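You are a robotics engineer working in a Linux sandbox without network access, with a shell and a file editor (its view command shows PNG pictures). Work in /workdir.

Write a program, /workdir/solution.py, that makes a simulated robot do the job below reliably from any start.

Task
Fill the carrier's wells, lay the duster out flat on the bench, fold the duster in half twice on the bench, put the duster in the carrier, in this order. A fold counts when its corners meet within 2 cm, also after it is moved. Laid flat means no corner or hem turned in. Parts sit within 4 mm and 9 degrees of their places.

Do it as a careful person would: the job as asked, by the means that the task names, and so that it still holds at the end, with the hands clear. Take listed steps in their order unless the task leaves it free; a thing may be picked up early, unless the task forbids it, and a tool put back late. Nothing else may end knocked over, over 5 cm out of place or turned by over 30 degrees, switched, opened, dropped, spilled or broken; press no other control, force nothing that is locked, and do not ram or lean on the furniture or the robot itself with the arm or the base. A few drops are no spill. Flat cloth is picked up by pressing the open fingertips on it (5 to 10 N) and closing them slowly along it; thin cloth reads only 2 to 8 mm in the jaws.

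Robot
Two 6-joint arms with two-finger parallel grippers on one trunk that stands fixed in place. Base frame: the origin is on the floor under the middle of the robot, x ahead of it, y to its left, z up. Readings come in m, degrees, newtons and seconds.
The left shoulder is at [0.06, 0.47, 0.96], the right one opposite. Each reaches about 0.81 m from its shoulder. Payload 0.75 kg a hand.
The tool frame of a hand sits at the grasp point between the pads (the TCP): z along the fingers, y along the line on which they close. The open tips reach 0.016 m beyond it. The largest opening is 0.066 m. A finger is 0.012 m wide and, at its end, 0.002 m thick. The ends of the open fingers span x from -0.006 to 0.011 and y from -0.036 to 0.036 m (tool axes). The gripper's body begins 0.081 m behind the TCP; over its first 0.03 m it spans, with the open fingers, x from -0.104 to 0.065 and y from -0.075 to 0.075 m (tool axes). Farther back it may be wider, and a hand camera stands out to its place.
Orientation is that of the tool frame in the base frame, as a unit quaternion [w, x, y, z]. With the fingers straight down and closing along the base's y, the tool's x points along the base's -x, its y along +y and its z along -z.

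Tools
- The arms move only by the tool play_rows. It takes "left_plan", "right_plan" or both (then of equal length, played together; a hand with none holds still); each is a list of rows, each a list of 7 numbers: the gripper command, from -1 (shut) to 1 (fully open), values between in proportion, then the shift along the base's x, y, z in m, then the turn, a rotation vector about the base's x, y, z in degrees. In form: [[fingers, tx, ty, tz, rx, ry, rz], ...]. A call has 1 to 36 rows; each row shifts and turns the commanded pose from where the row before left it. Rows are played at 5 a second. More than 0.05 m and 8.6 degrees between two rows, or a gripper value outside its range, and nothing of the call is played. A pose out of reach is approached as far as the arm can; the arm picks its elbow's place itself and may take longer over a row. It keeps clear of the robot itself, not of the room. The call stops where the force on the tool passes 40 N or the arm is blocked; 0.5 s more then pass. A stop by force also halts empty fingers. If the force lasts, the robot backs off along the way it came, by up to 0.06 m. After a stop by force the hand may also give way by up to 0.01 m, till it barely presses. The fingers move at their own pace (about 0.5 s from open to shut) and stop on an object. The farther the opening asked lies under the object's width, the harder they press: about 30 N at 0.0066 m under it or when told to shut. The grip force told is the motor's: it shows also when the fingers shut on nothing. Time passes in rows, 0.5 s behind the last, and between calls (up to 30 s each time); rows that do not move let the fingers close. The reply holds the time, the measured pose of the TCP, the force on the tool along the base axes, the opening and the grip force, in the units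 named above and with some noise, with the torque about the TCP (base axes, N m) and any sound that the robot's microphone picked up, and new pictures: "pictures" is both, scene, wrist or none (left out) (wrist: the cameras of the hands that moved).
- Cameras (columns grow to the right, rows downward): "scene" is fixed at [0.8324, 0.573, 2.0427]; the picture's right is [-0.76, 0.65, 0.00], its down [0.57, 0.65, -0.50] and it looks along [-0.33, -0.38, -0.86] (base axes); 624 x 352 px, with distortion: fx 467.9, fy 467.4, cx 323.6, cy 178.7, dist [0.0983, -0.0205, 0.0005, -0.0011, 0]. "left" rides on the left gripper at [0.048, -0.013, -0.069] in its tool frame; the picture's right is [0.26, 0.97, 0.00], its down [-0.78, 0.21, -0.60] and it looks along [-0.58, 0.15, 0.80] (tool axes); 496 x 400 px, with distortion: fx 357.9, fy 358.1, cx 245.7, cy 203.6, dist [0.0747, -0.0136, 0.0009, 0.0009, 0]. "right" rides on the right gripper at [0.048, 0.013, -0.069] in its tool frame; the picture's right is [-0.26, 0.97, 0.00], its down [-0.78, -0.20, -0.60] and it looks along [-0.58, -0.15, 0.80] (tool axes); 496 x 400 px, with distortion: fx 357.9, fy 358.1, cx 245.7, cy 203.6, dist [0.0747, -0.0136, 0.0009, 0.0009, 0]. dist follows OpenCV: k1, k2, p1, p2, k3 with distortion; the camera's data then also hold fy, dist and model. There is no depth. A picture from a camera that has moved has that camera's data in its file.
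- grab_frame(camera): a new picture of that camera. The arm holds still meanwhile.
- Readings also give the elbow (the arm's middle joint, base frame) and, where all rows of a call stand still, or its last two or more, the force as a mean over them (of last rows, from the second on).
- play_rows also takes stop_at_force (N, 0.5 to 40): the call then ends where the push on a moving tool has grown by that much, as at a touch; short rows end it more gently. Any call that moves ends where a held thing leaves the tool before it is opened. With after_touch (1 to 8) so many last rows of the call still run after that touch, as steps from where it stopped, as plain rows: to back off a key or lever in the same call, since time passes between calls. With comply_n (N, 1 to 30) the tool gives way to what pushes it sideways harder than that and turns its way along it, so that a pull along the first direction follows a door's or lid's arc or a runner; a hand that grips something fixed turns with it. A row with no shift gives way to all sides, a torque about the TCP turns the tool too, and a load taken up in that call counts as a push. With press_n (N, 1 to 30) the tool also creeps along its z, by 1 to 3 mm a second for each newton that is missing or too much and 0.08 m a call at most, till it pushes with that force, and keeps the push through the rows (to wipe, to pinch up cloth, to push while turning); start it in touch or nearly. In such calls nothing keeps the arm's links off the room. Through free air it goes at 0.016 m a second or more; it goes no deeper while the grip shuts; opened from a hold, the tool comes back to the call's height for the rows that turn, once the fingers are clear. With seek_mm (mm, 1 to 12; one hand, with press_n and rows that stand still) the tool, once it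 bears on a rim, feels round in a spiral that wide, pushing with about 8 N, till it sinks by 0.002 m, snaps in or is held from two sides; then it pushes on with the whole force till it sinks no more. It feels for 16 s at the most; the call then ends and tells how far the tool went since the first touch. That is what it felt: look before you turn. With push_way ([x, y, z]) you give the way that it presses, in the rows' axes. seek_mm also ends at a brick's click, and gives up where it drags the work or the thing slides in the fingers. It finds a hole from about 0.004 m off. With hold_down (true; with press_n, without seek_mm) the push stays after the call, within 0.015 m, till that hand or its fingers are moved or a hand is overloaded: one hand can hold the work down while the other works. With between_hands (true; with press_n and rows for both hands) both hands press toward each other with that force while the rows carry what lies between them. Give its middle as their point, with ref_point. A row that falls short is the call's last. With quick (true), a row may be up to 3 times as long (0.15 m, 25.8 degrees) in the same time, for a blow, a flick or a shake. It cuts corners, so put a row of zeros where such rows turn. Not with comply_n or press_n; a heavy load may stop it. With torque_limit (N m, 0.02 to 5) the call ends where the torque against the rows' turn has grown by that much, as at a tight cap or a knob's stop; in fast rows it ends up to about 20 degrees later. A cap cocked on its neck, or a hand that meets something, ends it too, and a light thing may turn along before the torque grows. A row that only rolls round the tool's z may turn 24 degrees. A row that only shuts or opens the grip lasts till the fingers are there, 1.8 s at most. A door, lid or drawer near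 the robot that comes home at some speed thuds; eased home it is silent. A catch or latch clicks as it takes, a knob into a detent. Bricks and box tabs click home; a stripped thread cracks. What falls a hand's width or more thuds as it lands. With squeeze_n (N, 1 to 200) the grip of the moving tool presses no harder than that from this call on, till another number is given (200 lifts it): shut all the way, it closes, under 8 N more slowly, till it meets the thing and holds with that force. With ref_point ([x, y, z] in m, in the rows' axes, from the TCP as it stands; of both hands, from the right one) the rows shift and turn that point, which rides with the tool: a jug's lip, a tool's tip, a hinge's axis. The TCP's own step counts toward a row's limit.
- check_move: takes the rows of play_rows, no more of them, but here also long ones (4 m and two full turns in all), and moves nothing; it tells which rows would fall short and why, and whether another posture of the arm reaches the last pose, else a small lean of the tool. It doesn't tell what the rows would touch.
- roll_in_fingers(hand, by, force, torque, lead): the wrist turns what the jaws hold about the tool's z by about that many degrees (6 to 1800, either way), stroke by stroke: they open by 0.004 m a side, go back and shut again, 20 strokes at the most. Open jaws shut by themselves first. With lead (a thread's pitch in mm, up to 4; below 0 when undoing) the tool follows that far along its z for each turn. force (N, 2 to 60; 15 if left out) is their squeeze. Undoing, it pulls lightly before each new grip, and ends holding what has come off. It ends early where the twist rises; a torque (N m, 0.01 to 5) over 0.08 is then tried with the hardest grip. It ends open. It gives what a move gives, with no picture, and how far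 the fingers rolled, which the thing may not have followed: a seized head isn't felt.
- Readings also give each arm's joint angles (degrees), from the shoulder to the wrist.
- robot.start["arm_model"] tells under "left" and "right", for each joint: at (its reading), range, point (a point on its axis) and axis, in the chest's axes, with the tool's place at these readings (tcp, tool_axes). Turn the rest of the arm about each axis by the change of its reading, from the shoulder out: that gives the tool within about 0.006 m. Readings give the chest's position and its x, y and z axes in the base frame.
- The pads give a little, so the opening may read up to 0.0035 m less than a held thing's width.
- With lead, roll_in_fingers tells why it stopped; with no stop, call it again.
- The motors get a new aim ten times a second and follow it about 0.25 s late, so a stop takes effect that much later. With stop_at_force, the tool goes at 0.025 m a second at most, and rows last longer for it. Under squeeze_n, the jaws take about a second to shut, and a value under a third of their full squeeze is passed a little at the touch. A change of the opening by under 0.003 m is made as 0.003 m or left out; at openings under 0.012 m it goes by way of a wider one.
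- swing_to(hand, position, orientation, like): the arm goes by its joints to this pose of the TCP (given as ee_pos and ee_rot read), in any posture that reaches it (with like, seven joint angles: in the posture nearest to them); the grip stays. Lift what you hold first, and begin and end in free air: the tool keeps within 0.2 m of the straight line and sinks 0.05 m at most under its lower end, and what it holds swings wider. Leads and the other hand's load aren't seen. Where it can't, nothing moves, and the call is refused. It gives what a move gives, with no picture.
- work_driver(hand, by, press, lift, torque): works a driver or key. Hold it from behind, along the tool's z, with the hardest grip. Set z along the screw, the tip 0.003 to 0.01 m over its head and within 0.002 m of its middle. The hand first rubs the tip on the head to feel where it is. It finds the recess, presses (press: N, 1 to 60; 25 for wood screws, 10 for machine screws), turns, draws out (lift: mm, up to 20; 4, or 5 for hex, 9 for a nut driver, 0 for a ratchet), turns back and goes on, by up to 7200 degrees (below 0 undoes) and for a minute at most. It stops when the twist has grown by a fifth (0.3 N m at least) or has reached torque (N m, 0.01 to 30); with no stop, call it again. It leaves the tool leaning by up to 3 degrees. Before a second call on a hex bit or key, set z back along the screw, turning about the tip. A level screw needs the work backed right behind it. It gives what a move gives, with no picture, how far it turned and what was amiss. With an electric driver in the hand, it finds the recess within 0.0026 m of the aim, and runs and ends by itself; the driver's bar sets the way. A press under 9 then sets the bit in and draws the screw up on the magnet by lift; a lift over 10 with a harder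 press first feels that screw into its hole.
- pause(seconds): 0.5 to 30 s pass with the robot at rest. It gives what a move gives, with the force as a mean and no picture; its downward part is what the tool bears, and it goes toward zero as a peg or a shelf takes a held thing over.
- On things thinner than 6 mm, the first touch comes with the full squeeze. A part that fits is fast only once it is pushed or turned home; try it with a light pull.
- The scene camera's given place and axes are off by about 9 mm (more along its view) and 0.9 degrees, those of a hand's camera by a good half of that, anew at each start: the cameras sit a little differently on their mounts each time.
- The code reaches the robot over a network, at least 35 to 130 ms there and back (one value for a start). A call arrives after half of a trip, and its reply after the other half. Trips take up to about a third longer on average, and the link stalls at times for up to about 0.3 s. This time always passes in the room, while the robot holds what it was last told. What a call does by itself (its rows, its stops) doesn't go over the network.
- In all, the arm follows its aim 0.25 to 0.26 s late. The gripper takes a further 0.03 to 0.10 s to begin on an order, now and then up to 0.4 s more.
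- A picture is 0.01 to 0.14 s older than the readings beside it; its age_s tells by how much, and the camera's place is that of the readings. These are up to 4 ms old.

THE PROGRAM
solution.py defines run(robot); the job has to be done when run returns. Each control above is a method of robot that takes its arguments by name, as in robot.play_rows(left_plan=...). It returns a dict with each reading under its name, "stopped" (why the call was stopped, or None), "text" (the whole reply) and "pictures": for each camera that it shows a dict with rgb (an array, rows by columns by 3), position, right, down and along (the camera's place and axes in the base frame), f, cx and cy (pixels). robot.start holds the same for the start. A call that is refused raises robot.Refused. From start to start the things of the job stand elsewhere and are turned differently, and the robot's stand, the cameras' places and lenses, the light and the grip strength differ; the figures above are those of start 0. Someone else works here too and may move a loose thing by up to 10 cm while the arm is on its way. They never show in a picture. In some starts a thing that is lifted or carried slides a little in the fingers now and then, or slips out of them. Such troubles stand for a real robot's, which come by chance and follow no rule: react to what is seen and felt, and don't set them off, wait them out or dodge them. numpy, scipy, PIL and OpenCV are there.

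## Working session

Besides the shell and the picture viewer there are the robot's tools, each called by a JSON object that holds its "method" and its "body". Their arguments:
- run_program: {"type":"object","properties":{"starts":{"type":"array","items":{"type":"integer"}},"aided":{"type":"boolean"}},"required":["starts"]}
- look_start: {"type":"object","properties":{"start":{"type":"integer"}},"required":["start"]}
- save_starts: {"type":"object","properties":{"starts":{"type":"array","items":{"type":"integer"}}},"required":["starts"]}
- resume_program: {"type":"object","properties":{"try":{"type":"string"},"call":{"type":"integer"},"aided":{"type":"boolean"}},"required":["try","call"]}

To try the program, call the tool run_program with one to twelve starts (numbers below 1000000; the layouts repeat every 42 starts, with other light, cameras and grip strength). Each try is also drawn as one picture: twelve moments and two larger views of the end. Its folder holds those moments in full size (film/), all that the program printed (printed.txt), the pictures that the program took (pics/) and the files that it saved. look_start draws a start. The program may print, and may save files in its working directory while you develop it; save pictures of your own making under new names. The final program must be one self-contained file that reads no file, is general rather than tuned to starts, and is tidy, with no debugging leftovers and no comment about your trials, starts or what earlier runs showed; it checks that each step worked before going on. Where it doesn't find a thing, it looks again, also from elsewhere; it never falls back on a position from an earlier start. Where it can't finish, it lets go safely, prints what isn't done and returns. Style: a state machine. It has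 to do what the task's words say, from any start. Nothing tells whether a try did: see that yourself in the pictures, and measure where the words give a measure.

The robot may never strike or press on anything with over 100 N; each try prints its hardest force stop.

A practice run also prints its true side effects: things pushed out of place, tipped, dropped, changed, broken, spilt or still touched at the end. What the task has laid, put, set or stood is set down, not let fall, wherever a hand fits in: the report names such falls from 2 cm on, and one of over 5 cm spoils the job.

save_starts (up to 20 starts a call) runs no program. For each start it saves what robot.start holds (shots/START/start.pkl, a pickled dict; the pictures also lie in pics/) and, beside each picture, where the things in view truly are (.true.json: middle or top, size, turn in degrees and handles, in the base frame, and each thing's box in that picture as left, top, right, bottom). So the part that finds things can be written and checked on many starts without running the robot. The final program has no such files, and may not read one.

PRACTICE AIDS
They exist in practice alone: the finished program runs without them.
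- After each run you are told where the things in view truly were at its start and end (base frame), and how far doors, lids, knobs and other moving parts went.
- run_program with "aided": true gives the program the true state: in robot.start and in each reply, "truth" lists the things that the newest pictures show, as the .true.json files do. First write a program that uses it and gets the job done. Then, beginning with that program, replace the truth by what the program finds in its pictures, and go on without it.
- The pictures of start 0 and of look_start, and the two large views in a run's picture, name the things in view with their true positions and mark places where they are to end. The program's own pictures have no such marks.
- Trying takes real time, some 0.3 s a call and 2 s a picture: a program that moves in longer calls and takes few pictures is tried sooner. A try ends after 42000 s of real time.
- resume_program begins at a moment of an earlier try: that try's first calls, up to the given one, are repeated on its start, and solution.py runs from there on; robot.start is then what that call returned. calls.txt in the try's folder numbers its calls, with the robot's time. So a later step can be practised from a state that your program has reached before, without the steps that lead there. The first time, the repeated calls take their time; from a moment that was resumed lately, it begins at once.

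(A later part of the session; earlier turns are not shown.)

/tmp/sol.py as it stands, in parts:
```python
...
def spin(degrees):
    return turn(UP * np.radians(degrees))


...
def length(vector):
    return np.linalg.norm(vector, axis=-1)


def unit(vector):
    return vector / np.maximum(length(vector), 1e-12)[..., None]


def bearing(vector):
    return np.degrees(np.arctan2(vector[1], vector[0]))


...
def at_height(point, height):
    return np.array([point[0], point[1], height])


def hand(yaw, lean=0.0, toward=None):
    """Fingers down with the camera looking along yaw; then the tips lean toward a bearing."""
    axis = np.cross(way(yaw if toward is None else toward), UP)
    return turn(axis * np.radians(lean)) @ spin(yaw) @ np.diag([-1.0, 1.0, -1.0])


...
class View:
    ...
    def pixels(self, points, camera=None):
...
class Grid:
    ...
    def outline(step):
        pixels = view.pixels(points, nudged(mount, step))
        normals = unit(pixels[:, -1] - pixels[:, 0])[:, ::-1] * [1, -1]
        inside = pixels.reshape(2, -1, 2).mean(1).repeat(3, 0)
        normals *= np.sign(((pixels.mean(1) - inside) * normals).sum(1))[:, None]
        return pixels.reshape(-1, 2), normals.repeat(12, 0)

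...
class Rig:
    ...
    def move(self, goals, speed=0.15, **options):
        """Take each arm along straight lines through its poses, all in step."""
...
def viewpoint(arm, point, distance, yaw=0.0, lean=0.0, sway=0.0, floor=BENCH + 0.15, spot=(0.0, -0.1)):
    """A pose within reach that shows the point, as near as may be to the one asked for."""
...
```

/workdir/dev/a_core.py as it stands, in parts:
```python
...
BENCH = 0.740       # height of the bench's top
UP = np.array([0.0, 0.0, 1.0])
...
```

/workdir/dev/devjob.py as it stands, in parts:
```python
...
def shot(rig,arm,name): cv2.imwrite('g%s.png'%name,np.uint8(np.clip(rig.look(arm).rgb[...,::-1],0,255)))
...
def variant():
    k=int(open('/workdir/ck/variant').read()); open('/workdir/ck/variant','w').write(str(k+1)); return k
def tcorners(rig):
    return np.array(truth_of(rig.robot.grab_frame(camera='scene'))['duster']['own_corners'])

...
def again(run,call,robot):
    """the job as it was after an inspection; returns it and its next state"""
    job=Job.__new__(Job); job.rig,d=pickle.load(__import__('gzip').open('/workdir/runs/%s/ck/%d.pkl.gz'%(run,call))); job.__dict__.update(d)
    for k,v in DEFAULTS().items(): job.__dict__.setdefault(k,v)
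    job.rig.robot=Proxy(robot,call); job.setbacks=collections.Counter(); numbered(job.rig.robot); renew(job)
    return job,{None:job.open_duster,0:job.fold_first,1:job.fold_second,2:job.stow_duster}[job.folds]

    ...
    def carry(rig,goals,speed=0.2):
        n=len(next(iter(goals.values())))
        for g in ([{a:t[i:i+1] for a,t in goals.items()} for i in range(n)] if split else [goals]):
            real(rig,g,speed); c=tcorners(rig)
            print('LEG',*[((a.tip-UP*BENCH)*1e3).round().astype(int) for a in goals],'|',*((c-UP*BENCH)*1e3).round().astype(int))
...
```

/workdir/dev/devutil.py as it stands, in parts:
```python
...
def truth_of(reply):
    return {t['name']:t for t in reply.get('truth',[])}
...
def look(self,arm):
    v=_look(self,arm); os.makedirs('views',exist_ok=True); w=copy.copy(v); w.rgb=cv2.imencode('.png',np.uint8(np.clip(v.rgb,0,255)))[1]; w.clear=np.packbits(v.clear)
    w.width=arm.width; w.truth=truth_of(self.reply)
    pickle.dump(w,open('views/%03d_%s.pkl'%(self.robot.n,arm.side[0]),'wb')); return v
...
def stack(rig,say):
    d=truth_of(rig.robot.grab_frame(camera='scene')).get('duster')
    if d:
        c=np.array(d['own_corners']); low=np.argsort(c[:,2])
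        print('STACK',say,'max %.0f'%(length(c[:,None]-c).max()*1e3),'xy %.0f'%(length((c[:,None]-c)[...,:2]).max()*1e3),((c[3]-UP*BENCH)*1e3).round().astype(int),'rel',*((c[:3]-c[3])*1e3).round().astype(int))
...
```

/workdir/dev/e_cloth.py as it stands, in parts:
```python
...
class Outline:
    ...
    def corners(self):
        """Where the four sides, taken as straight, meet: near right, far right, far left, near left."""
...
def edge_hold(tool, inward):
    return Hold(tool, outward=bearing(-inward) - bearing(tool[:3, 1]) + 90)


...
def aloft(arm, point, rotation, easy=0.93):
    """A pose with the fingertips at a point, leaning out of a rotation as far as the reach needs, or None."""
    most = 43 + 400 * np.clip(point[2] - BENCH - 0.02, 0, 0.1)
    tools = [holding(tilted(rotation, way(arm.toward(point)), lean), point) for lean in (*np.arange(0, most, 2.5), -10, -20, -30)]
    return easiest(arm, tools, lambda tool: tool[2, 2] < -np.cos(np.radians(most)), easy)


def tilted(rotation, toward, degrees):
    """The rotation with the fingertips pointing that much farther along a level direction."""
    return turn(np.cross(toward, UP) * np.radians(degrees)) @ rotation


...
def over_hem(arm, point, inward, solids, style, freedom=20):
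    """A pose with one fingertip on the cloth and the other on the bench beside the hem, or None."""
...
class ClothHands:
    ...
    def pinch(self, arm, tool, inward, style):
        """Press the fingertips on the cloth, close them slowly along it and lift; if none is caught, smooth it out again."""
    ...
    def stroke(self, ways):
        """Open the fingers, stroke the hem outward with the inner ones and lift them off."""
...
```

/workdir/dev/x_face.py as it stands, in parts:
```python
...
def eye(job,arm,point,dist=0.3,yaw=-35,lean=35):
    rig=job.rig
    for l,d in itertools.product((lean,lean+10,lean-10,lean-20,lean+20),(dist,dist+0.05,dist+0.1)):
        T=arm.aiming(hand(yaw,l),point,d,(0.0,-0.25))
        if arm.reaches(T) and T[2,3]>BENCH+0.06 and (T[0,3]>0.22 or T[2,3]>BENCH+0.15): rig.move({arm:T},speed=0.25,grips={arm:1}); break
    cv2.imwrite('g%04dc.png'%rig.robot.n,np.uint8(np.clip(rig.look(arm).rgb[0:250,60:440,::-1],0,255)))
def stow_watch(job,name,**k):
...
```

```bash
cd /workdir/dev; sed -n 377,870p e_cloth.py
```

```text
class ClothHands:
    """What the hands can do with the duster. Each step raises a Setback where it fails."""

    def __init__(self, rig):
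        self.rig, self.left, self.right = rig, rig.left, rig.right
        self.holds = {}
        self.carrier, self.solids = None, []

    def press_on(self, arm, tool, opening, force):
        """Bring the fingertips down to a pose and press them on what lies there."""
        if tool is None:
            raise Setback("a place on the duster is out of reach")
        rig = self.rig
        rig.move({arm: [shifted(tool, UP * 0.08), shifted(tool, UP * 0.045)]}, grips={arm: order(opening)}, squeeze_n=200)
        rig.move({arm: shifted(tool, UP * 0.025)}, speed=0.08)
        rig.move({arm: shifted(tool, UP * 0.009)}, speed=0.06)
        if length(gap(arm.tool, shifted(tool, UP * 0.009))[3:]) > 0.012:
            raise Setback("the hand did not get to the duster")
        rig.play({arm: [None] * 6}, press_n=force, push_way=DOWN)

    def slide(self, arm, tools, opening):
        """Press on the duster at the first pose and slide it, with all its layers, to the last."""
        if any(tool is None for tool in tools):
            raise Setback("a place is out of reach")
        self.press_on(arm, tools[0], opening, 3)
        if tools[1:]:
            lows = [apply(tool, hand_points(opening))[:, 2].min() for tool in (arm.tool, *tools[1:])]
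            self.rig.move({arm: [shifted(tool, UP * (lows[0] - low)) for tool, low in zip(tools[1:], lows[1:])]},
                          speed=0.05, press_n=3, push_way=DOWN)
            note(self.rig, 'SLID', arm, tools[-1])  # DEV
        self.rig.move({arm: raised(arm, 0.05)}, speed=0.1)

    def pinch(self, arm, tool, inward, style):
        """Press the fingertips on the cloth, close them slowly along it and lift; if none is caught, smooth it out again."""
        rig = self.rig
        self.press_on(arm, tool, style.opening, 7)
        widths = np.r_[np.arange(style.opening, 0.006, -0.005), 0, 0]
        tools = [pinching(tool, inward, style, max(width, 0.004)) for width in widths]
        rows = [np.r_[order(width), step[3:], 0, 0, 0].tolist() for width, step in zip(widths[1:], map(gap, tools, tools[1:]))]
        rig.take(rig.robot.play_rows(**{arm.side + "_plan": rows}, press_n=7, push_way=DOWN))
        arm.grip = -1.0
        if rig.reply["stopped"]:
            print('   GATHER', rig.reply["stopped"][60:200], arm.force, rig.other(arm).force)  # DEV
            rig.set_grip(arm, 0)
        rig.move({arm: shifted(arm.tool, UP * 0.025)}, speed=0.08)
        note(rig, 'PINCH', arm)  # DEV
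        if arm.width >= HELD + 0.0003:
            return True
        rig.move({arm: shifted(tool, 0.012 * (UP + inward))}, speed=0.08)
        self.stroke({arm: -inward})
        return False

    def carry(self, goals, speed=0.2):
        """Take the hands that hold the duster through their poses (with no speed, one a row), and see that it came along."""
        if any(tool is None for tools in goals.values() for tool in tools):
            raise Setback("a place is out of reach")
        widths = {arm: arm.width for arm in goals}
        if speed is None:
            self.rig.play(goals, quick=True)
        else:
            self.rig.move(goals, speed)
        for arm, tools in goals.items():
            note(self.rig, 'carried', arm, tools[-1])  # DEV
            if arm.width < HELD <= widths[arm]:
                raise Setback("the duster slipped out of the fingers")
            if length(gap(arm.tool, tools[-1])[3:]) > 0.04:
                raise Setback("a hand that carries the duster was held up")

    def stroke(self, ways):
        """Open the fingers, stroke the hem outward with the inner ones and lift them off."""
        self.rig.play({arm: [None] * 3 for arm in ways}, dict.fromkeys(ways, order(GAPE)))
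        strokes = {}
        for arm, outward in ways.items():
            rotation = tilted(hand(yaw_of(arm)), outward, 8)
            tools = (aloft(arm, arm.tip + out * outward - UP * 0.003, rotation, 0.95) for out in np.linspace(0.012, 0.044, 9))
            tools = list(itertools.takewhile(lambda tool: tool is not None and has_room(tool, GAPE, self.solids), tools))
            strokes[arm] = [tools[0], tools[-1]] if tools else [arm.tool] * 2
        self.rig.move(strokes, speed=0.08)
        self.rig.move({arm: clear_of_bench(arm) for arm in ways})

    def release(self):
        self.stroke({arm: way(yaw_of(arm) + hold.outward) for arm, hold in self.holds.items()})
        self.holds.clear()

    def put_down(self):
        """Lay down what may still be held: where it was taken if that is near, else in the open."""
        holds = self.holds
        park(self.rig, *(arm for arm in self.rig.arms if arm not in holds))
        if all(arm.tip[2] < BENCH + 0.15 for arm in holds):
            tools = {arm: hold.tool if length(gap(arm.tool, hold.tool)[3:]) < 0.12 else arm.tool for arm, hold in holds.items()}
            self.rig.move({arm: shifted(tool, UP * (0.012 - clearance(apply(tool, hand_points(GAPE)), self.solids)))
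                           for arm, tool in tools.items()}, speed=0.1)
            self.release()
        elif len(holds) == 1:
            self.trail_out(*holds)
        else:
            self.lay_away(min(length(self.left.tip - self.right.tip), 0.3))

    # -------- one hand on a crumpled duster

    def dragging(self, tip, goal, inward):
        """Poses for dragging a tip to a goal with the left hand's fingertips, or None."""
        arm, turned = self.left, wrap(bearing(inward) - bearing(tip.inward))
        points = np.linspace(tip.point + 0.018 * tip.inward, goal + 0.018 * inward, 5)
        yaws = arm.toward(points[2]) + np.linspace(-0.5, 0.5, 5) * np.clip(turned, -100, 100)
        tools = [aloft(arm, point, hand(yaw)) for point, yaw in zip(points, yaws)]
        return tools if all(tool is not None and has_room(tool, 0, self.solids) for tool in tools) else None

    def overhang(self, points):
        """How far points of the duster lie too near the bench's edge, or the robot, to be pinched."""
        return np.maximum(-0.146 - apply(inverse(self.carrier), points)[..., 0], NEAREST - 0.005 - points[..., 0])

    def standing_on(self, outline, near):
        """A hand, and a pose for it with both fingertips on the duster, as close to a point as may be."""
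        spots = outline.grid.points(BENCH)[::5, ::5][outline.mask[::5, ::5]]
        spots = spots[self.overhang(spots) < -0.018]
        depths = outline.depth(spots) if len(spots) else np.zeros(0)
        spots = spots[depths > min(0.022, 0.8 * depths.max(initial=0))]
        for arm, spot in itertools.product(self.rig.arms, spots[np.argsort(length(spots - near))]):
            tool = aloft(arm, spot, hand(arm.toward(spot)))
            if tool is not None and has_room(tool, OPENING, self.solids):
                park(self.rig, self.rig.other(arm))
                return arm, tool
        raise Setback("the duster is out of reach")

    def draw_in(self, outline):
        """Slide the part of the duster that lies nearest the robot farther onto the bench."""
        arm, tool = self.standing_on(outline, outline.rim[self.overhang(outline.rim).argmax()])
        ends = [aloft(arm, apply(tool, TIP) + 0.055 * way(toward), tool[:3, :3]) for toward in (0, 30, 60)]
        self.slide(arm, [tool, next((end for end in ends if end is not None and has_room(end, GAPE, self.solids)), None)], GAPE)

    def fetch(self, outline):
        """Pinch the duster's top layer and lift it, so that it falls open, and trail it out. Returns where it was let go."""
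        arm, tool = self.standing_on(outline, outline.middle - way(np.random.uniform(-60, 60)))
        closing = unit(at_height(tool[:3, 1], 0))
        if not any(self.pinch(arm, tool, closing, Pinch(opening, 0, 0)) for opening in (0.035, 0.05, OPENING)):
            raise Setback("the fingers got no hold of the duster")
        self.holds[arm] = Hold(arm.tool)
        self.carry({arm: [clear_of_bench(arm, 0.3)]})
        return self.trail_out(arm)

    def trail_out(self, arm):
        """Lay the duster that hangs from one hand down in a line, its lowest corner first. Returns where it was let go."""
        frame = lane(self.carrier, 0.275, -0.01)
        legs = (((0.06, 0.12, 0.5), (-0.05, 0.08, 0.5), (0.03, 0.1, 0.3), (0.22, 0.19, 0.1), (0.37, 0.26, 0.025))
                if arm is self.left else ((0.16, 0.12, 0.42), (0.14, 0.11, 0.2), (0.06, 0.04, 0.025)))
        self.carry({arm: [aloft(arm, point, hand(arm.toward(point))) for point in apply(frame, legs)]})
        self.release()
        return apply(frame, legs[-1])

    # -------- both hands on a hem

    def take_corner(self, arm, tip, other, solids):
        """Look at a tip closely and pinch it by the hem that runs toward another point."""
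        for _ in range(3):
            outline = close_look(self.rig, arm, tip.point + 0.02 * tip.inward)
            near = [seen for seen in outline.tips() if length(seen.point - tip.point) < 0.05]
            if not near:
                draw(self.rig, outline, 'lost')  # DEV
                raise Setback("the duster's corner is no longer where it was seen")
            tip = outline.sharpened(min(near, key=lambda seen: length(seen.point - tip.point) + seen.angle / 2000))
            tool, inward, along = over_corner(arm, tip, other, solids)
            draw(self.rig, outline, 'tip', [] if tool is None else apply(tool, [TIP + [0, s * GAPE / 2, 0] for s in (1, -1)]))  # DEV
            if self.pinch(arm, tool, inward, ONE_PLY):
                yaw = yaw_of(arm)
                self.holds[arm] = Hold(arm.tool, bearing(along) - yaw, bearing(-inward) - yaw, 0.024 + 0.004 * (inward @ along))
                return
        raise Setback("the fingers got no hold of the duster")

    def take_hem(self, first, second):
        """The right hand takes one tip, then the left hand the other."""
        park(self.rig, self.left)
        self.take_corner(self.right, first, second.point, self.solids)
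        self.take_corner(self.left, second, first.point, self.solids + [hand_solid(self.right.tool, 0.02)])
        self.carry({arm: [raised(arm, 0.07)] for arm in self.holds})

    @property
    def whole_hem(self):
        """The distance of hands that hold a whole hem between them."""
        return SIDE - sum(hold.inset for hold in self.holds.values())

    def hem_poses(self, frame, span, legs):
        """Poses of the hands that carry a hem along the frame. A leg is (x, height) or (x, height, lean, toward)."""
        goals, apart = {}, np.clip(400 * (0.26 - span), 0, 35)      # on a short hem the hands lean away from each other
        for arm, y, side in ((self.right, 0.0, 1), (self.left, span, -1)):
            ahead, goals[arm] = bearing(frame[:3, 0]), []
            for x, z, lean, toward in ((*leg, apart, 90)[:4] for leg in legs):
                rotation = hand(ahead + side * 90 - self.holds[arm].hem, lean, ahead + side * toward)
                goals[arm].append(aloft(arm, apply(frame, (x, y + self.holds[self.right].inset, z)), rotation))
        return goals

    def carry_hem(self, frame, span, legs, speed=0.2):
        self.carry(self.hem_poses(frame, span, legs), speed)

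    def put_hem(self, frame, span):
        """Set the held hem down along the frame's y axis, drawn straight, so that its corners fall outward."""
        self.carry_hem(frame, span, [(MARGIN + 0.02, 0.04, 25, 90)], speed=0.1)
        self.carry_hem(shifted(frame, -0.006 * frame[:3, 1]), span + 0.012, [(MARGIN, 0.014, 25, 90)], speed=0.06)
        self.release()

    def hang_up(self):
        """Lift the hem and draw the hands apart, to its length or until it is taut. Returns their distance."""
        left, right, pulls = self.left, self.right, []
        span = min(length(left.tip - right.tip) - 0.003, self.whole_hem)
        self.carry_hem(lane(self.carrier, 0.275, -0.01), span, [(0.07, 0.38)])
        away = unit(at_height(left.tip - right.tip, 0))
        while span < self.whole_hem - 0.01 and len(pulls) < 20:
            before = length(left.tip - right.tip)
            self.carry({left: [shifted(left.tool, away * 0.012)]}, speed=0.08)
            pulls.append((right.force - left.force) @ away / 2)
            span = length(left.tip - right.tip)
            if span - before < 0.006 or pulls[-1] - pulls[0] > 2.5:
                return span - 0.008
        return self.whole_hem

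    def draw_over_edge(self, frame, span):
        """Lower the hanging duster before the bench and draw it over the edge, till its lower hem lies at the frame's origin."""
        before = apply(inverse(frame) @ self.carrier, [(-0.185, 0.25, 0), (-0.185, 0.55, 0)])[:, 0].min()
        self.carry_hem(frame, span, [(before, 0.38)])
        self.rig.take(self.rig.robot.pause(seconds=1.0))
        self.carry_hem(frame, span, [(before, 0.3)])
        self.carry_hem(frame, span, [(-0.02, 0.28), (0.09, 0.23), (0.17, 0.175)], speed=0.15)
        self.carry_hem(frame, span, [(0.2, 0.16)], speed=0.06)

    def lay_away(self, span):
        """Lay the hanging duster out from the bench's edge on, and let go as far away as the right hand reaches."""
        frame = lane(self.carrier, 0.28, -0.01)
        self.draw_over_edge(frame, span)
        ends = itertools.product(np.arange(0.32, 0.15, -0.01), np.arange(0.015, 0.05, 0.01))
        for reach, height in sorted(ends, key=lambda end: end[1] - 0.5 * end[0]):
            last = self.hem_poses(frame, span, [(reach, height)])[self.right][0]
            if last is not None and has_room(last, GAPE, self.solids):
                break
        print('   LAY span %.3f release at %.3f %.3f' % (span, reach, height))  # DEV
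        if reach < 0.285:       # too short to lay it flat: its near corners are to be taken next
            self.carry_hem(frame, span, [(0.235, 0.17)], speed=0.08)
        self.carry_hem(frame, span, [(reach - 0.02, 0.09), (reach, height)], speed=0.15)
        self.release()

    def swing_out(self, span):
        """Swing the hanging duster out, so that its far hem lands beyond the hands' reach, and draw it straight."""
        frame = lane(self.carrier, 0.275, -0.01)
        for reach in np.arange(0.31, 0.15, -0.01):
            if self.hem_poses(frame, span, [(reach + 0.005, 0.365)])[self.right][0] is not None:
                break
        print('   SWING span %.3f reach %.3f' % (span, reach))  # DEV
        legs = [(reach - short, height) for short, height in
                ((0.27, 0.365), (0.18, 0.365), (0.09, 0.365), (0, 0.365), (0, 0.345), (0.025, 0.245), (0.07, 0.16), (0.09, 0.14))]
        self.carry_hem(frame, span, legs[:1])
        self.rig.take(self.rig.robot.pause(seconds=2.0))
        self.carry_hem(frame, span, legs[1:], speed=None)
        self.carry_hem(frame, span, [(0.09, 0.085)], speed=0.12)
        self.put_hem(frame, span)

    # -------- folding

    def lower_corner(self, arm, expected, inward):
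        """The corner that lies on the bench, seen from the hand above it; None while it is hidden."""
        view = self.rig.look(arm)
        outline, fingers = Outline(expected, 0.14, 0.001).add(view), view.on_level(view.pixels(arm.tip), BENCH)[0]
        tips = [outline.sharpened(tip) for tip in outline.tips(0.018) if tip.inward @ inward > 0.7 and length(tip.point - fingers) > 0.022]
        draw(self.rig, outline, 'hem', [expected]); print('   CORNER', arm.side, [((t.point - expected)[:2] * 1e3).round() for t in tips])  # DEV
        return min((tip.point for tip in tips), key=lambda point: point @ inward, default=None)

    def lower_hem(self, frame):
        """Carry the held hem back till both lower corners have been seen. Returns their frame, or None if they lie badly."""
        corners = dict.fromkeys((self.right, self.left))
        self.carry_hem(frame, self.whole_hem, [(0.15, 0.125, 20, 145)], speed=0.1)
        for leg in ((0.11, 0.095), (0.08, 0.075), (0.05, 0.06), (0.02, 0.055)):
            self.carry_hem(frame, self.whole_hem, [(*leg, 45, 145)], speed=0.1)
            for arm, y, inward in ((self.right, 0, 45), (self.left, SIDE, -45)):
                if corners[arm] is None:
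                    corners[arm] = self.lower_corner(arm, apply(frame, (0.02, y, 0)), frame[:3, :3] @ way(inward))
            right, left = corners.values()
            if right is not None and left is not None:
                found = holding(spin(bearing(left - right) - 90.4), (left + right) / 2, np.array([0.005, SIDE / 2 + 0.003, 0]))
                return found if abs(length(left - right) - SIDE + 0.005) < 0.015 and apply(inverse(frame), left)[1] < SIDE + 0.035 else None
        return None

    def fold_square(self):
        """Lay the held duster's lower half anew, and bring the held hem back onto the corners that are seen lying there."""
        frame = lane(self.carrier, 0.3, 0.03)
        for _ in range(3):
            self.draw_over_edge(frame, self.whole_hem)
            found = self.lower_hem(frame)
            if found is not None:
                return self.put_hem(found, self.whole_hem)
        self.swing_out(self.whole_hem)
        raise Setback("the duster's lower half does not lie straight")

    def edge_point(self, arm, corner, along, inward, distance):
        """From close by: the point of the folded duster's edge that lies this far along it from a corner."""
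        outline = close_look(self.rig, arm, corner + 0.04 * along + 0.015 * inward)
        point = corner + (distance + np.nan_to_num(outline.offset(corner + 0.03 * inward, along))) * along
        offset = outline.offset(point, inward)
        print('   EDGE %.4f %.4f' % ((point - corner) @ along - distance, offset))  # DEV
        if np.isnan(offset):
            raise Setback("the duster's edge is no longer where it was seen")
        return point + offset * inward

    def take_edge(self, arm, point, inward):
        """Pinch both layers at an edge of the folded duster, lift them and see that neither has stayed behind."""
        tool = over_hem(arm, point, inward, self.solids, TWO_PLY)
        if not self.pinch(arm, tool, inward, TWO_PLY):
            raise Setback("the fingers got no hold of the duster")
        self.holds[arm] = edge_hold(tool, inward)
        self.carry_edge(arm, point, inward, [(0.075, 0.068, 0, 0)], speed=0.08)
        view = self.rig.look(arm)
        pixels = view.pixels([point + inset * inward + offset * np.cross(UP, inward)
                              for inset in (0.008, 0.012, 0.016) for offset in np.arange(-0.06, 0.06, 0.003)])
        cloth = sample(yellowness(view), pixels[view.sees(pixels)]) > 0
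        if cloth.sum() > 0.4 * len(cloth) + 2:
            raise Setback("the fingers did not get both layers")

    def carry_edge(self, arm, origin, inward, legs, speed=0.1):
        """Take a held edge along a line. A leg is (distance, height, lean of the fingertips along the line, yaw)."""
        hold = self.holds[arm]
        level = hand(bearing(-inward) - hold.outward, -np.degrees(np.arcsin(hold.tool[2, 0])))
        self.carry({arm: [aloft(arm, origin + distance * inward + UP * height, spin(yaw) @ tilted(level, inward, lean))
                          for distance, height, lean, yaw in legs]}, speed)

    def strip_at_hand(self, corners):
        """Whether the left hand can stand upright on the right end of the once folded duster."""
        along = unit(corners[3] - corners[0])
        tools = (over_hem(self.left, corners[0] + 0.07 * np.cross(along, UP) + off * along, along, self.solids, TWO_PLY, 0)
                 for off in (-0.005, 0.005))
        return all(tool is not None and abs(tool[2, 0]) < 0.2 for tool in tools) and corners[:, 0].min() > 0.25

    def shift_strip(self, corners):
        """Slide the once folded duster to where it is folded again."""
        frame, along = lane(self.carrier, 0.29, 0.03), unit(corners[3] - corners[0])
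        middles = np.linspace(corners.mean(0), apply(frame, (SIDE / 4, SIDE / 2 + 0.025, 0)), 3)
        bearings = np.linspace(bearing(along), bearing(frame[:3, 1]), 3)
        lead = np.clip(2 * (middles[-1] - middles[0]) @ along, -0.05, 0.05)
        self.slide(self.left, [aloft(self.left, middle + lead * way(to), hand(to - 90)) for middle, to in zip(middles, bearings)], OPENING)

    def fold_strip(self, corners):
        """With the left hand, bring the strip's right end onto its left end."""
        arm, along = self.left, unit(corners[3] - corners[0])
        ahead = np.cross(along, UP)
        left = self.edge_point(arm, corners[3], ahead, -along, 0.066)
        right = self.edge_point(arm, corners[0], ahead, along, 0.07)
        self.take_edge(arm, right, along)
        legs = [(0.12 - length(left - right), 0.08, -30, 0), (-0.16, 0.078, -45, 0), (-0.1, 0.064, -35, 0), (-0.072, 0.052, -30, 0)]
        self.carry_edge(arm, left, along, legs)
        self.carry_edge(arm, left, along, [(-0.038, 0.018, -30, 0)], speed=0.05)
        self.stroke({arm: along})
        self.holds.clear()

    # -------- putting the folded duster away

    def shift_packet(self, arm, corners, goal):
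        """Slide the folded duster, square to the carrier, till the middle of its crease lies at a goal."""
        inward, behind = np.cross(UP, unit(corners[1] - corners[0])), self.carrier[:3, 1]
        points = np.linspace(corners[:2].mean(0) + 0.035 * inward, goal + 0.035 * behind, 5)
        yaws = np.linspace(bearing(inward), bearing(behind), 5) - 180 * (arm is self.left)
        self.slide(arm, [easiest(arm, [holding(hand(yaw, lean), point) for lean in range(0, 46, 3)],
                                 lambda tool: has_room(tool, OPENING, self.solids)) for point, yaw in zip(points, yaws)], OPENING)

    def loading_place(self):
        """Where the right hand can get under the crease beside the carrier, as near its middle line as may be."""
        behind = self.carrier[:3, 1]
        for nearer in np.arange(0, 0.05, 0.01):
            place = apply(self.carrier, (-nearer, 0.3, 0))
            place = place + behind * max(0.0, -0.03 - place[1])
            if self.right.stretch(scooping(place, behind, 40, OPENING)) < 0.89:
                break
        return place

    def crease_at_hand(self, corners):
        middle, inward = corners[:2].mean(0), np.cross(UP, unit(corners[1] - corners[0]))
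        return abs(apply(inverse(self.carrier), middle)[0]) < 0.06 and inward @ self.carrier[:3, 1] > 0.98 and all(
            sawing(self.right, middle + off * inward, inward, self.solids) for off in (-0.006, 0.008))

    def take_crease(self, point, inward):
        """Work a finger of the right hand under the crease, and grip all layers by their faces."""
        rig, arm, tools = self.rig, self.right, sawing(self.right, point, inward, self.solids) or [None]
        self.press_on(arm, tools[0], OPENING, 3)
        tools = [shifted(tool, UP * (arm.tool[2, 3] - tools[0][2, 3] + 0.002)) for tool in tools]
        rig.play({arm: tools[1:]})
        note(rig, 'PINCH under', arm, tools[-1])  # DEV
        if gap(arm.tool, tools[-1])[3:] @ inward > 0.008:
            rig.move({arm: shifted(tools[0], UP * 0.005)}, speed=0.06)
            raise Setback("the finger did not get under the duster")
        widths, eased = np.r_[np.linspace(OPENING, 0, 9)[1:], 0], np.minimum(np.arange(9) / 4, 1)
        rig.play({arm: [shifted(tools[-1], share * (0.005 * UP - 0.004 * inward) - tools[-1][:3, 1] * (OPENING - max(width, 0.004)) / 2)
                        for width, share in zip(widths, eased)]}, {arm: order(widths)})
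        note(rig, 'PINCH', arm)  # DEV
        if arm.width < 3 * HELD:
            raise Setback("the fingers got no hold of the duster")

    def stow_packet(self, corners):
        """With the right hand, draw the folded duster by its crease low over the wall, and lay it in the compartment."""
        arm, along, behind = self.right, unit(corners[1] - corners[0]), self.carrier[:3, 1]
        inward, goal = np.cross(UP, along), apply(self.carrier, COMPARTMENT)

        def poses(width, legs):
            return [scooping(goal + distance * behind + UP * height, behind, tilt, width) for distance, height, tilt in legs]
        park(self.rig, self.left)
        point = self.edge_point(arm, corners[0], along, inward, SIDE / 4)
        self.take_crease(point, inward)
        self.carry({arm: [shifted(arm.tool, UP * 0.045 - 0.025 * inward)]}, speed=0.07)
        self.carry({arm: poses(0.004, [(0.17, 0.055, 42), (0.11, 0.05, 40), (0.07, 0.03, 36), (0.03, 0.018, 25), (SCOOP - 0.078, 0.012, 5)])}, speed=0.07)
        self.rig.set_grip(arm, 0.03)
        self.rig.move({arm: poses(0.03, [(-0.085, 0.018, -5), (-0.095, 0.04, -12), (-0.09, 0.12, -15)])}, speed=0.08)
        stack(self.rig, 'stowed')  # DEV


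class Opener:
    """Chooses, from each new outline, the next move that brings a crumpled or badly folded duster nearer to flat."""

    def __init__(self, hands):
        self.hands = hands
        self.begin()

    def begin(self, folded=False):
        self.marks = []     # places where a tip is less worth taking
        self.head = None        # where the hanging duster was let go: the tip farthest from there is a true corner
        self.best, self.fruitless = 0.0, 9 if folded else 0
        self.swings = 0     # in a row

    def doubts(self, outline, tips):
        """How unlike a true corner each tip is."""
        points = np.array([tip.point for tip in tips]).reshape(-1, 3)
        doubts = np.array([abs(tip.angle - 88) / (15 if tip.angle > 88 else 22) + min(outline.roughness(tip), 40) / 12 for tip in tips])
        for point, weight in self.marks:
            doubts += weight * (length(points - point) < 0.055)
        if self.head is not None and tips:
            doubts += 10 * (length(outline.rim - self.head).max() - length(points - self.head)) - 1.5
        return doubts

    def choose(self, outline):
        """The cost of the tips most like the ends of one hem; these; and how to drag one of them into reach first."""
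        hands = self.hands
        meeting = apply(hands.carrier, (0.02, 0.26, 0))     # a spot that both hands reach
        detour = 5 if outline.area > 0.7 * SIDE ** 2 else 1     # the cost of a drag, which spoils a duster that lies nearly open

        def taking(arm, tip, other, *more):
            return over_corner(arm, tip, other.point, hands.solids + list(more))[0]

        tips = [tip for tip in outline.tips() if hands.overhang(tip.point) < 0]
        pairs, best = [], (np.inf, None, None, None)
        for (first, one), (second, two) in itertools.permutations(zip(tips, self.doubts(outline, tips)), 2):
            across = second.point - first.point
            pairs.append((one + two + 40 * outline.bulge(first, second) + 0.5 * (1 - unit(across)[1])
                          + max(3 * (SIDE - length(across)), 40 * (length(across) - SIDE - 0.01)), first, second))
        for cost, first, second in sorted(pairs, key=lambda pair: pair[0]):
            if cost > best[0]:
                break
            right = taking(hands.right, first, second)
            if right is not None and second.point[1] - first.point[1] > 0.08 \
                    and taking(hands.left, second, first, hand_solid(right, 0.035)) is not None:
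                return cost, first, second, None
            drags = [(first, meeting)] if length(first.point - meeting) > 0.07 else []
            drags += [(second, first.point + 0.29 * way(70))] * (right is not None)
            for tip, goal in drags:
                total = cost + detour + 50 * max(outline.depth(np.linspace(tip.point, goal, 9)).max() - 0.025, 0)
                tools = hands.dragging(tip, goal, unit(outline.middle - goal)) if total < best[0] else None
                if tools is not None:
                    best = total, first, second, tools
        return best

    def step(self, outline):
        hands = self.hands
        if self.best and outline.area > 1.15 * self.best:
            self.fruitless = 0
        self.best = max(self.best, outline.area)
        cost, first, second, drag = self.choose(outline) if self.fruitless < 5 else (np.inf, None, None, None)
        print('   CHOICE %.1f' % cost, first and (int(first.angle), int(second.angle), drag and drag[0][:2, 3]))  # DEV
        if cost > 4 and self.fruitless < 5 and hands.overhang(outline.rim).max() > 0:
            self.fruitless += 1
            return hands.draw_in(outline)
        if cost > 11:
            self.begin()
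            self.head = hands.fetch(outline)
            return
        self.marks, self.head = self.marks + [(first.point, 1.2), (second.point, 1.2)], None
        self.fruitless += 1
        if drag is not None:
            hands.slide(hands.left, drag, 0)
            self.marks = [(apply(drag[-1], TIP), -1.5)]
            return
        self.fruitless += outline.area < 0.7 * SIDE ** 2
        hands.take_hem(first, second)
        span = hands.hang_up()
        near_hem = np.cross(first.inward + second.inward, second.point - first.point)[2] > 0
        swing = near_hem and self.swings < 2 and (cost < 3.5 or outline.area > 0.7 * SIDE ** 2) and span > hands.whole_hem - 0.02
        self.swings = self.swings + 1 if swing else 0
        (hands.swing_out if swing else hands.lay_away)(span)
        self.marks = [(at_height(arm.tip, BENCH), 1.5) for arm in hands.rig.arms]
```

```bash
cd /workdir/dev; cat g_job.py; cat ../solution.py; cat devjob.py; cat ../ck/variant
```

```text
from e_cloth import *


# ---------------------------------------------------------------- the state machine

class Job:
    """Each state is a method that does one step, checks it and returns the next state."""

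    patience = 6000     # seconds

    def __init__(self, robot):
        self.rig = Rig(robot)
        self.calibration = Calibration(self.rig)
        self.parts = make_parts()
        self.waiting = list(self.parts)
        self.held = self.goals = None       # the carried part in the tool frame, and where it may go
        self.outline = self.expected = None     # the duster as last seen, and where to look for it next
        self.folds = None       # as last seen, since it lay flat; None: it has to be laid out
        self.layings = 0        # moves to lay it out; each leaves its corners a little rounder
        self.hands = ClothHands(self.rig)
        self.opener = Opener(self.hands)
        self.setbacks = collections.Counter()       # of each state, in a row
        self.calibrated = self.parts_seen = self.stowed = self.stuck = False

    @property
    def carrier(self):
        return self.calibration.carrier

    def run(self, state):
        while state is not None:
            try:
                done, state = state, state()
                self.setbacks[done] = 0
            except (Setback, self.rig.robot.Refused) as setback:
                print(f"{state.__name__}: {setback}")
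                self.setbacks[state] += 1
                self.stuck = self.stuck or self.setbacks[state] > 7
                state = {self.recover: self.open_hands, self.open_hands: None, self.finish: None}.get(state, self.recover)
            if state == self.resume and (self.stuck or self.rig.reply["time"] > self.patience):
                state = self.finish
        self.report()

    def resume(self):
        """With empty hands: on to the first step that is not done."""
        if not self.calibrated:
            return self.get_ready
        if self.waiting:
            return self.take_part if self.parts_seen else self.find_parts
        return self.inspect_duster

    def recover(self):
        """After a setback: set down what is held."""
        self.parts_seen = False
        if self.hands.holds:
            self.hands.put_down()
        else:
            let_go(self.rig)
        return self.open_hands

    def open_hands(self):
        rig = self.rig
        for arm in rig.arms:
            if arm.width < GAPE - 0.01:
                rig.set_grip(arm, GAPE)
            if self.waiting:
                rise(rig, arm)
            else:
                rig.move({arm: clear_of_bench(arm)}, speed=0.1)
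        self.hands.holds.clear()
        return self.resume

    def finish(self):
        park(self.rig, *self.rig.arms)

    def report(self):
        undone = [f"the {part.name} is not in its well" for part in self.waiting]
        if self.folds != 2:
            undone.append("the duster is not laid flat and folded twice" if self.folds is None else "the duster is not folded twice")
        if not self.stowed:
            undone.append("the duster is not in the carrier")
        print("Not done: " + "; ".join(undone) + "." if undone else "Done.")

    def get_ready(self):
        rig = self.rig
        park(rig, rig.left, rig.right)
        guess = guess_carrier(rig)
        for arm, angles in ((rig.right, RIGHT_ANGLES), (rig.left, LEFT_ANGLES)):
            calibrate_fingers(rig, self.calibration, arm)
            calibrate_arm(rig, self.calibration, arm, guess, angles)
            park(rig, arm)
        self.calibrated = True
        return self.resume

    # -------- the wells

    def solids(self, part, margin=0.0):
        return carrier_solids(self.carrier) + [solid(other, margin if other in self.waiting else margin / 2)
                                               for other in self.parts if other is not part and other.frame is not None]

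    def find_parts(self):
        """Look over the bench round the carrier until every loose part has been seen."""
        scores = dict.fromkeys(self.waiting, SURE)
        spots = [part.middle for part in self.waiting[:1] if part.frame is not None] + list(apply(self.carrier, [
            (0.2, 0.11, 0.03), (0.2, 0.0, 0.03), (0.2, -0.11, 0.03), (0.04, 0.07, 0), (0.02, -0.11, 0), (0.2, 0.22, 0),
            (0.3, 0.1, 0), (0.3, -0.1, 0), (0.2, -0.24, 0), (0.0, -0.25, 0), (-0.06, 0.07, 0), (0.02, 0.26, 0)]))
        for number, spot in enumerate(spots):
            view, maps = look_down(self.rig, self.rig.right, spot, 0.34, -0.7 * self.rig.right.toward(spot))
            for part in self.waiting:
                if scores[part] < 0.68:
                    scores[part] = part.find(view, maps, scores[part], part.handled or number > 2)
            if min(scores.values()) > (0.55 if number < 5 else SURE):
                break
        for part in self.waiting:
            if scores[part] == SURE:
                part.frame = None
        self.waiting.sort(key=lambda part: part.frame is None)
        self.parts_seen = True
        return self.take_part

    def take_part(self):
        rig, arm, part = self.rig, self.rig.right, self.waiting[0]
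        if part.frame is None:
            raise Setback(f"the {part.name} is not found")
        view, maps = look_down(rig, arm, part.middle, 0.21, -0.5 * arm.toward(part.middle))
        score = part.find(view, maps, SURE)
        if score == SURE:
            raise Setback(f"the {part.name} is no longer where it was seen")
        well, part.handled = well_frame(self.carrier, part.name), True
        if length(apply(part.frame, UP * part.height) - apply(well, UP * part.height)) < 0.008:
            return self.check_part
        print(part.name, 'score %.2f' % score, part.frame[:3, 3], part.frame[:3, 2], part.fallen)  # DEV
        hold, self.goals = plan_move(arm, part, self.carrier, self.solids(part, 0.003))
        if hold is None:
            self.waiting.append(self.waiting.pop(0))
            raise Setback(f"there is no room to take the {part.name}")
        grasp(rig, arm, part, hold)
        self.held = in_fingers(rig, arm, part, inverse(hold))
        return self.place_part

    def place_part(self):
        """Stand the part in its well or, where the grip does not allow that, in the compartment to take it anew."""
        rig, arm, part = self.rig, self.rig.right, self.waiting[0]
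        aside = apply(self.carrier, COMPARTMENT)
        for goals in (self.goals, standing_aside(self.carrier, True), [part.frame]):
            _, goal = cheapest(arm, part, goals, inverse(self.held), SPARE / 2, self.solids(part))
            if goal is not None:
                way_ = plan_carry(arm, part, self.held, goal @ inverse(self.held), self.solids(part, 0.012), aside)
                for leg in (way_[0], way_[1:], shifted(goal @ inverse(self.held), UP * 0.038)):
                    rig.move({arm: leg}, speed=0.1)
                    still_held(arm, part)
                self.held = in_fingers(rig, arm, part, self.held)
                if set_down(rig, arm, part, self.held, goal):
                    part.frame, part.fallen = goal, bool(goal[2, 2] < 0.5)
                    return self.check_part if length(gap(goal, well_frame(self.carrier, part.name))[3:]) < 0.005 else self.resume
        raise Setback(f"the {part.name} cannot be set down")

    def check_part(self):
        part = self.waiting[0]
        spot = 0.6 * part.middle + 0.4 * apply(self.carrier, WELLS_MIDDLE)
        for yaw in (0, 30):
            view, maps = look_down(self.rig, self.rig.right, spot, 0.26, yaw - 0.7 * self.rig.right.toward(spot))
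            follow_carrier(self.calibration, view)
            if seated(part, view, maps, well_frame(self.carrier, part.name)):
                self.waiting.pop(0)
                return self.resume
        raise Setback(f"the {part.name} is not seen in its well")

    # -------- the duster

    def neat_folds(self):
        """How often the duster is seen to be neatly folded; None if it is not, nor lies flat within reach."""
        outline = self.outline
        folds = outline.folds({0: 0.004, 1: 0.005, 2: 0.012}.get(self.folds, min(0.0008 * self.layings, 0.007)))
        if folds == 0 and self.hands.overhang(outline.rim).max() > 0:
            return None
        for index, most in {1: ((0, 0.031), (3, 0.031)), 2: ((3, 0.0165),)}.get(folds, ()):
            if corner_spread(self.rig, outline.corners(), index) > most:
                return None
        return folds

    def inspect_duster(self):
        """See how the duster lies, and go on with the step that it is ready for."""
        self.hands.carrier, self.hands.solids = self.carrier, self.solids(None)
        self.outline = find_duster(self.rig, self.carrier, self.expected)
        self.expected, folds = self.outline.middle, self.neat_folds()
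        draw(self.rig, self.outline, str(folds))  # DEV
        if self.folds is not None:
            self.opener.begin(folded=self.outline.area < 0.4 * SIDE ** 2)
        self.folds = folds if not folds or self.folds is not None and folds <= self.folds + 1 else None
        self.stowed = abs(apply(inverse(self.carrier), self.outline.rim) - COMPARTMENT)[:, :2].max() < 0.115
        checkpoint(self)  # DEV
        if self.stowed and self.folds == 2:
            return self.check_wells
        step = {None: self.open_duster, 0: self.fold_first, 1: self.fold_second, 2: self.stow_duster}[self.folds]
        if step != self.open_duster and self.setbacks[step] > 3:
            self.setbacks[step], self.folds = 0, None
            self.opener.begin(folded=True)
            return self.open_duster
        return step

    def open_duster(self):
        self.layings += 1
        self.opener.step(self.outline)
        self.expected = apply(lane(self.carrier, 0.275, -0.01), (0.15, 0.15, 0))
        return self.resume

    def fold_first(self):
        tips, corners = self.outline.tips(), self.outline.corners()
        self.hands.take_hem(*(min(tips, key=lambda tip: length(tip.point - corner)) for corner in corners[[0, 3]]))
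        self.hands.fold_square()
        self.expected = at_height((self.rig.left.tip + self.rig.right.tip) / 2, BENCH) + (SIDE / 4, 0, 0)
        return self.resume

    def fold_second(self):
        corners = self.outline.corners()
        if not self.hands.strip_at_hand(corners):
            self.hands.shift_strip(corners)
        else:
            self.hands.fold_strip(corners)
            self.expected = (self.expected + corners[2:].mean(0)) / 2
        return self.resume

    def stow_duster(self):
        corners, place, behind = self.outline.corners(), self.hands.loading_place(), self.carrier[:3, 1]
        middle = apply(self.carrier, COMPARTMENT)
        if length(self.outline.middle - middle) < 0.1:
            self.hands.shift_packet(self.rig.right, corners + UP * FLOOR, middle - SIDE / 4 * behind)
        elif not self.hands.crease_at_hand(corners):
            self.hands.shift_packet(self.rig.left, corners, place)
            self.expected = place + SIDE / 4 * behind
        else:
            self.hands.stow_packet(corners)
            self.expected = middle
        return self.resume

    def check_wells(self):
        """At the end: see that every part still stands in its well."""
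        arm, spot, missed = self.rig.right, apply(self.carrier, WELLS_MIDDLE), self.parts
        for yaw in (0, 30, -30):
            view, maps = look_down(self.rig, arm, spot, 0.28, yaw - 0.7 * arm.toward(spot))
            follow_carrier(self.calibration, view)
            missed = [part for part in missed if not seated(part, view, maps, well_frame(self.carrier, part.name))]
            if not missed:
                return self.finish
        self.waiting = missed
        raise Setback(f"the {missed[0].name} is no longer seen in its well")


def run(robot):
    job = Job(robot)
    job.run(job.resume)
import sys; sys.path.insert(0,'/workdir/dev')
from x_f2 import *
@guarded
def run(robot):
    job,st=again('166_start45',282,robot); k=variant(); end=[[(-0.1,0.07,-40),(-0.072,0.052,-30)],[(-0.038,0.018,-30)]]
    if k==0: fold2(job,[[(0.06,0.07,-15)],[(0.095,0.115,-35)],[(0.16,0.135,-50)],[(-0.14,0.105,-55)]]+end)
    if k==1: fold2(job,[[(0.075,0.068,0,0,0.02)],[(0.12,0.095,-30,15,0.05)],[(0.17,0.1,-50,25,0.055)],[(-0.13,0.085,-50,15,0.03)]]+end)
from devutil import *
from g_job import *
hook_outline(Outline)
START=os.getcwd().split('start')[-1]
def resumed(name,robot):
    job=Job.__new__(Job); got=load(name,robot)
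    if isinstance(got[1],dict): job.rig=got[0]; job.__dict__.update(got[1])
    else:
        job.rig,job.calibration=got[:2]; job.parts=make_parts(); job.waiting=[]
        for p in job.parts: p.frame=well_frame(job.carrier,p.name); p.fallen=False; p.handled=True
    for k,v in DEFAULTS().items(): job.__dict__.setdefault(k,v)
    job.setbacks=collections.Counter(); numbered(job.rig.robot); renew(job); return job
def DEFAULTS(): return dict(layings=0,holds={},folds=None,outline=None,expected=None,marks=[],held=None,goals=None,calibrated=True,parts_seen=False,stowed=False,stuck=False)
def keep(job,name): save(name+'_'+START,job.rig,{k:v for k,v in job.__dict__.items() if k not in('rig','setbacks')})
Arm.balance=np.ones(3,np.float32)
def shot(rig,arm,name): cv2.imwrite('g%s.png'%name,np.uint8(np.clip(rig.look(arm).rgb[...,::-1],0,255)))
def tilt(T,axis,deg): return holding(turn(axis*np.radians(deg))@T[:3,:3],apply(T,TIP))
def variant():
    k=int(open('/workdir/ck/variant').read()); open('/workdir/ck/variant','w').write(str(k+1)); return k
def tcorners(rig):
    return np.array(truth_of(rig.robot.grab_frame(camera='scene'))['duster']['own_corners'])

def checkpoint(job):
    rig=job.rig; rob=rig.robot; rep=rig.reply; rig.robot=None; rig.reply={k:v for k,v in rep.items() if k!='pictures'}
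    d={k:v for k,v in job.__dict__.items() if k not in('rig','setbacks')}; job.calibration.sightings=[]
    os.makedirs('ck',exist_ok=True); pickle.dump((rig,d),__import__('gzip').open('ck/%d.pkl.gz'%rob.n,'wb',1)); rig.robot=rob; rig.reply=rep
    print('STATE folds',job.folds,'t=%.0f'%rep['time'])
builtins.checkpoint=checkpoint
def again(run,call,robot):
    """the job as it was after an inspection; returns it and its next state"""
    job=Job.__new__(Job); job.rig,d=pickle.load(__import__('gzip').open('/workdir/runs/%s/ck/%d.pkl.gz'%(run,call))); job.__dict__.update(d)
    for k,v in DEFAULTS().items(): job.__dict__.setdefault(k,v)
    job.rig.robot=Proxy(robot,call); job.setbacks=collections.Counter(); numbered(job.rig.robot); renew(job)
    return job,{None:job.open_duster,0:job.fold_first,1:job.fold_second,2:job.stow_duster}[job.folds]

def watch_pinches(job):
    """a picture after every closing"""
    real=job.rig.robot._r
    class W:
        def __getattr__(s,n): return getattr(real,n)
        def play_rows(s,**k):
            side='left' if 'left_plan' in k else 'right'; closing='press_n' in k and k[side+'_plan'][-1][0]<-0.99
            r=real.play_rows(**k,**({'pictures':'wrist'} if closing else {}))
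            if closing: cv2.imwrite('g%03dshut_%.0f.png'%(job.rig.robot.n,r[side+'_gripper_width']*1e4),np.uint8(r['pictures'][side]['rgb'][70:370,100:400,::-1]))
            return r
    job.rig.robot._r=W()

def trace_legs(job,split=True):
    import e_cloth
    real=e_cloth.carry
    def carry(rig,goals,speed=0.2):
        n=len(next(iter(goals.values())))
        for g in ([{a:t[i:i+1] for a,t in goals.items()} for i in range(n)] if split else [goals]):
            real(rig,g,speed); c=tcorners(rig)
            print('LEG',*[((a.tip-UP*BENCH)*1e3).round().astype(int) for a in goals],'|',*((c-UP*BENCH)*1e3).round().astype(int))
    e_cloth.carry=carry

def guarded(f):
    def run(robot):
        quiet()
        try: f(robot)
        except Exception:
            import traceback; print('CRASH',' | '.join(l.strip() for l in traceback.format_exc().split('\n')[-9:] if '^^' not in l and l.strip())[-420:],file=sys.__stdout__)
    return run

def closeups(job,folds):
    o=job.outline; rig=job.rig
    if not 0.024<o.area<0.036 or o.depth(o.corners()).min()<-0.02: return
    q=o.corners(); arm=rig.left if o.middle[1]>-0.08 else rig.right; p=q[3]+0.03*unit(q[1]-q[3]); stack(rig,'seen')
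    T=[t for t in (arm.aiming(hand(yaw,lean),p,0.19,(0.0,-0.25)) for yaw in (-40,-20,0) for lean in (-10,0,10)) if arm.reaches(t) and t[0,3]>0.24]
    if T: rig.move({arm:T[0]},speed=0.25); snap(rig,arm,'c')
builtins.closeups=closeups

def renew(job):
    if not hasattr(job,'hands'): job.hands=ClothHands(job.rig); job.opener=Opener(job.hands)
    job.hands.carrier,job.hands.solids=job.carrier,job.solids(None); job.opener.__dict__.setdefault('swings',0); job.patience=job.rig.reply['time']+500
2
```

```bash
cd /workdir/dev; grep -n "def stack" -A12 devutil.py; grep -n "def draw" -A14 devutil.py; cat > x_f2.py <<'E'
from devjob import *
def fold2(job,legs,hold=0.07,style=TWO_PLY,offs=(-0.001,-0.003,-0.0007,0.004),speed=0.1,target=None,relook=None):
    """legs: (distance from the right end, or if negative from the left; height; lean; yaw; aside); None: look"""
    h=job.hands; rig=job.rig; corners=job.outline.corners(); arm=h.left; along=unit(corners[3]-corners[0]); ahead=np.cross(along,UP); R=h.right
    left=corners[3]+((target or hold-0.004)+offs[0])*ahead-offs[1]*along; right=corners[0]+(hold+offs[2])*ahead+offs[3]*along; n=length(left-right)
    c0=tcorners(rig)
    tool=over_hem(arm,right,along,h.solids,style); h.pinch(arm,tool,along,style); h.holds[arm]=edge_hold(tool,along); first=True
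    def see():
        p=at_height(arm.tip,BENCH+0.04)+0.02*ahead-0.02*along; v=rig.look(R); q=v.pixels(p).ravel(); k=length(p-v.eye)/0.3
        cv2.imwrite('g%04dc.png'%rig.robot.n,np.uint8(np.clip(cv2.warpAffine(v.rgb,np.array([[k,0,150-k*q[0]],[0,k,130-k*q[1]]]),(300,260)),0,255))[::-1,::-1,::-1])
        try: print('PINCHDRAG',((np.array(truth_of(rig.reply)['duster']['own_corners'])[3]-c0[3])[:2]*1e3).round().astype(int))
        except Exception as e: print('nodrag',e)
    for i,group in enumerate(legs):
        T=[aloft(arm,(right if d>0 else left)+d*along+UP*z+a*ahead,spin(yaw)@tilted(hand(bearing(along)-90),along,lean)) for d,z,lean,yaw,a in ((*g,0,0)[:5] for g in group)]
        h.carry({arm:T},0.05 if group is legs[-1] else speed)
        if first: rig.move({R:viewpoint(R,right+0.2*along+0.05*UP,0.46,0,25,floor=BENCH+0.15,spot=(0,-0.2))},speed=0.3); first=False
        if group is not legs[-1]: see()
        if relook and i in relook: shot(rig,arm,'%04dL'%rig.robot.n)
    h.stroke({arm:along}); see(); stack(rig,'end')
E
echo 0 > ../ck/variant; cat > ../solution.py <<'E'
import sys; sys.path.insert(0,'/workdir/dev')
from x_f2 import *
@guarded
def run(robot):
    job,st=again('166_start45',282,robot); k=variant(); end=[[(-0.1,0.066,-40)],[(-0.072,0.052,-30)],[(-0.038,0.018,-30)]]
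    if k==0: fold2(job,[[(0.075,0.068,0,0,0.02)],[(0.12,0.078,-30,15,0.045)],[(0.17,0.08,-50,25,0.05)],[(-0.13,0.072,-50,15,0.025)]]+end,relook=(4,5))
    if k==1: fold2(job,[[(0.075,0.068,0,0,0.015)],[(0.12,0.085,-30,20,0.03)],[(0.17,0.088,-50,35,0.035)],[(-0.13,0.078,-50,20,0.02)]]+end,relook=(4,5))
E
```

```text
88:def stack(rig,say):
89-    d=truth_of(rig.robot.grab_frame(camera='scene')).get('duster')
90-    if d:
91-        c=np.array(d['own_corners']); low=np.argsort(c[:,2])
92-        print('STACK',say,'max %.0f'%(length(c[:,None]-c).max()*1e3),'xy %.0f'%(length((c[:,None]-c)[...,:2]).max()*1e3),((c[3]-UP*BENCH)*1e3).round().astype(int),'rel',*((c[:3]-c[3])*1e3).round().astype(int))
93-builtins.stack=stack
94-
95-def snap(rig,arm,name): cv2.imwrite('g%04d%s.png'%(rig.robot.n,name),np.uint8(np.clip(rig.look(arm).rgb[...,::-1],0,255)))
96-builtins.snap=snap
60:def draw(rig,o,name,marks=(),size=None):
61-    big=o.grid.shape[0]>300; size=size or (480 if big else 300)
62-    im=np.ascontiguousarray(o.rgb[...,::-1]); lo=np.zeros(2)
63-    if big and o.area>0:
64-        m=o.grid.cells(o.middle).astype(int); h=int(0.24/o.grid.step); lo=np.maximum(m-h,0); im=im[lo[0]:lo[0]+2*h,lo[1]:lo[1]+2*h]
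65-    k=size/im.shape[0]; im=cv2.resize(im,None,fx=k,fy=k,interpolation=cv2.INTER_CUBIC)
66-    im=np.ascontiguousarray(im[::-1,::-1]); H=np.array(im.shape[:2])
67-    P=lambda p:tuple(int(v) for v in (H-(o.grid.cells(p)-lo+0.5)*k)[::-1])
68-    for t in o.tips(): cv2.line(im,P(t.point),P(t.point+t.inward*0.012),(255,0,0),1); cv2.putText(im,'%d/%.0f'%(t.angle,min(o.roughness(t),99)),P(t.point-t.inward*0.012),0,0.4,(255,0,0),1)
69-    c,d=true_duster(rig)
70-    if c is not None:
71-        for i,q in enumerate(c): cv2.circle(im,P(q),3,(0,0,255),1); cv2.putText(im,str(i),P(q-0.004),0,0.4,(0,0,255),1)
72-        if big: print('   TRUE open',d['lies_open'],'top',d['top_z'],'pairs(01 12 23 30 02 13)',np.round([length(c[i]-c[j])*1e3 for i,j in ((0,1),(1,2),(2,3),(3,0),(0,2),(1,3))]),'z',((c[:,2]-BENCH)*1e3).round())
73-    for q in marks: cv2.drawMarker(im,P(q),(0,160,0),0,8)
74-
```

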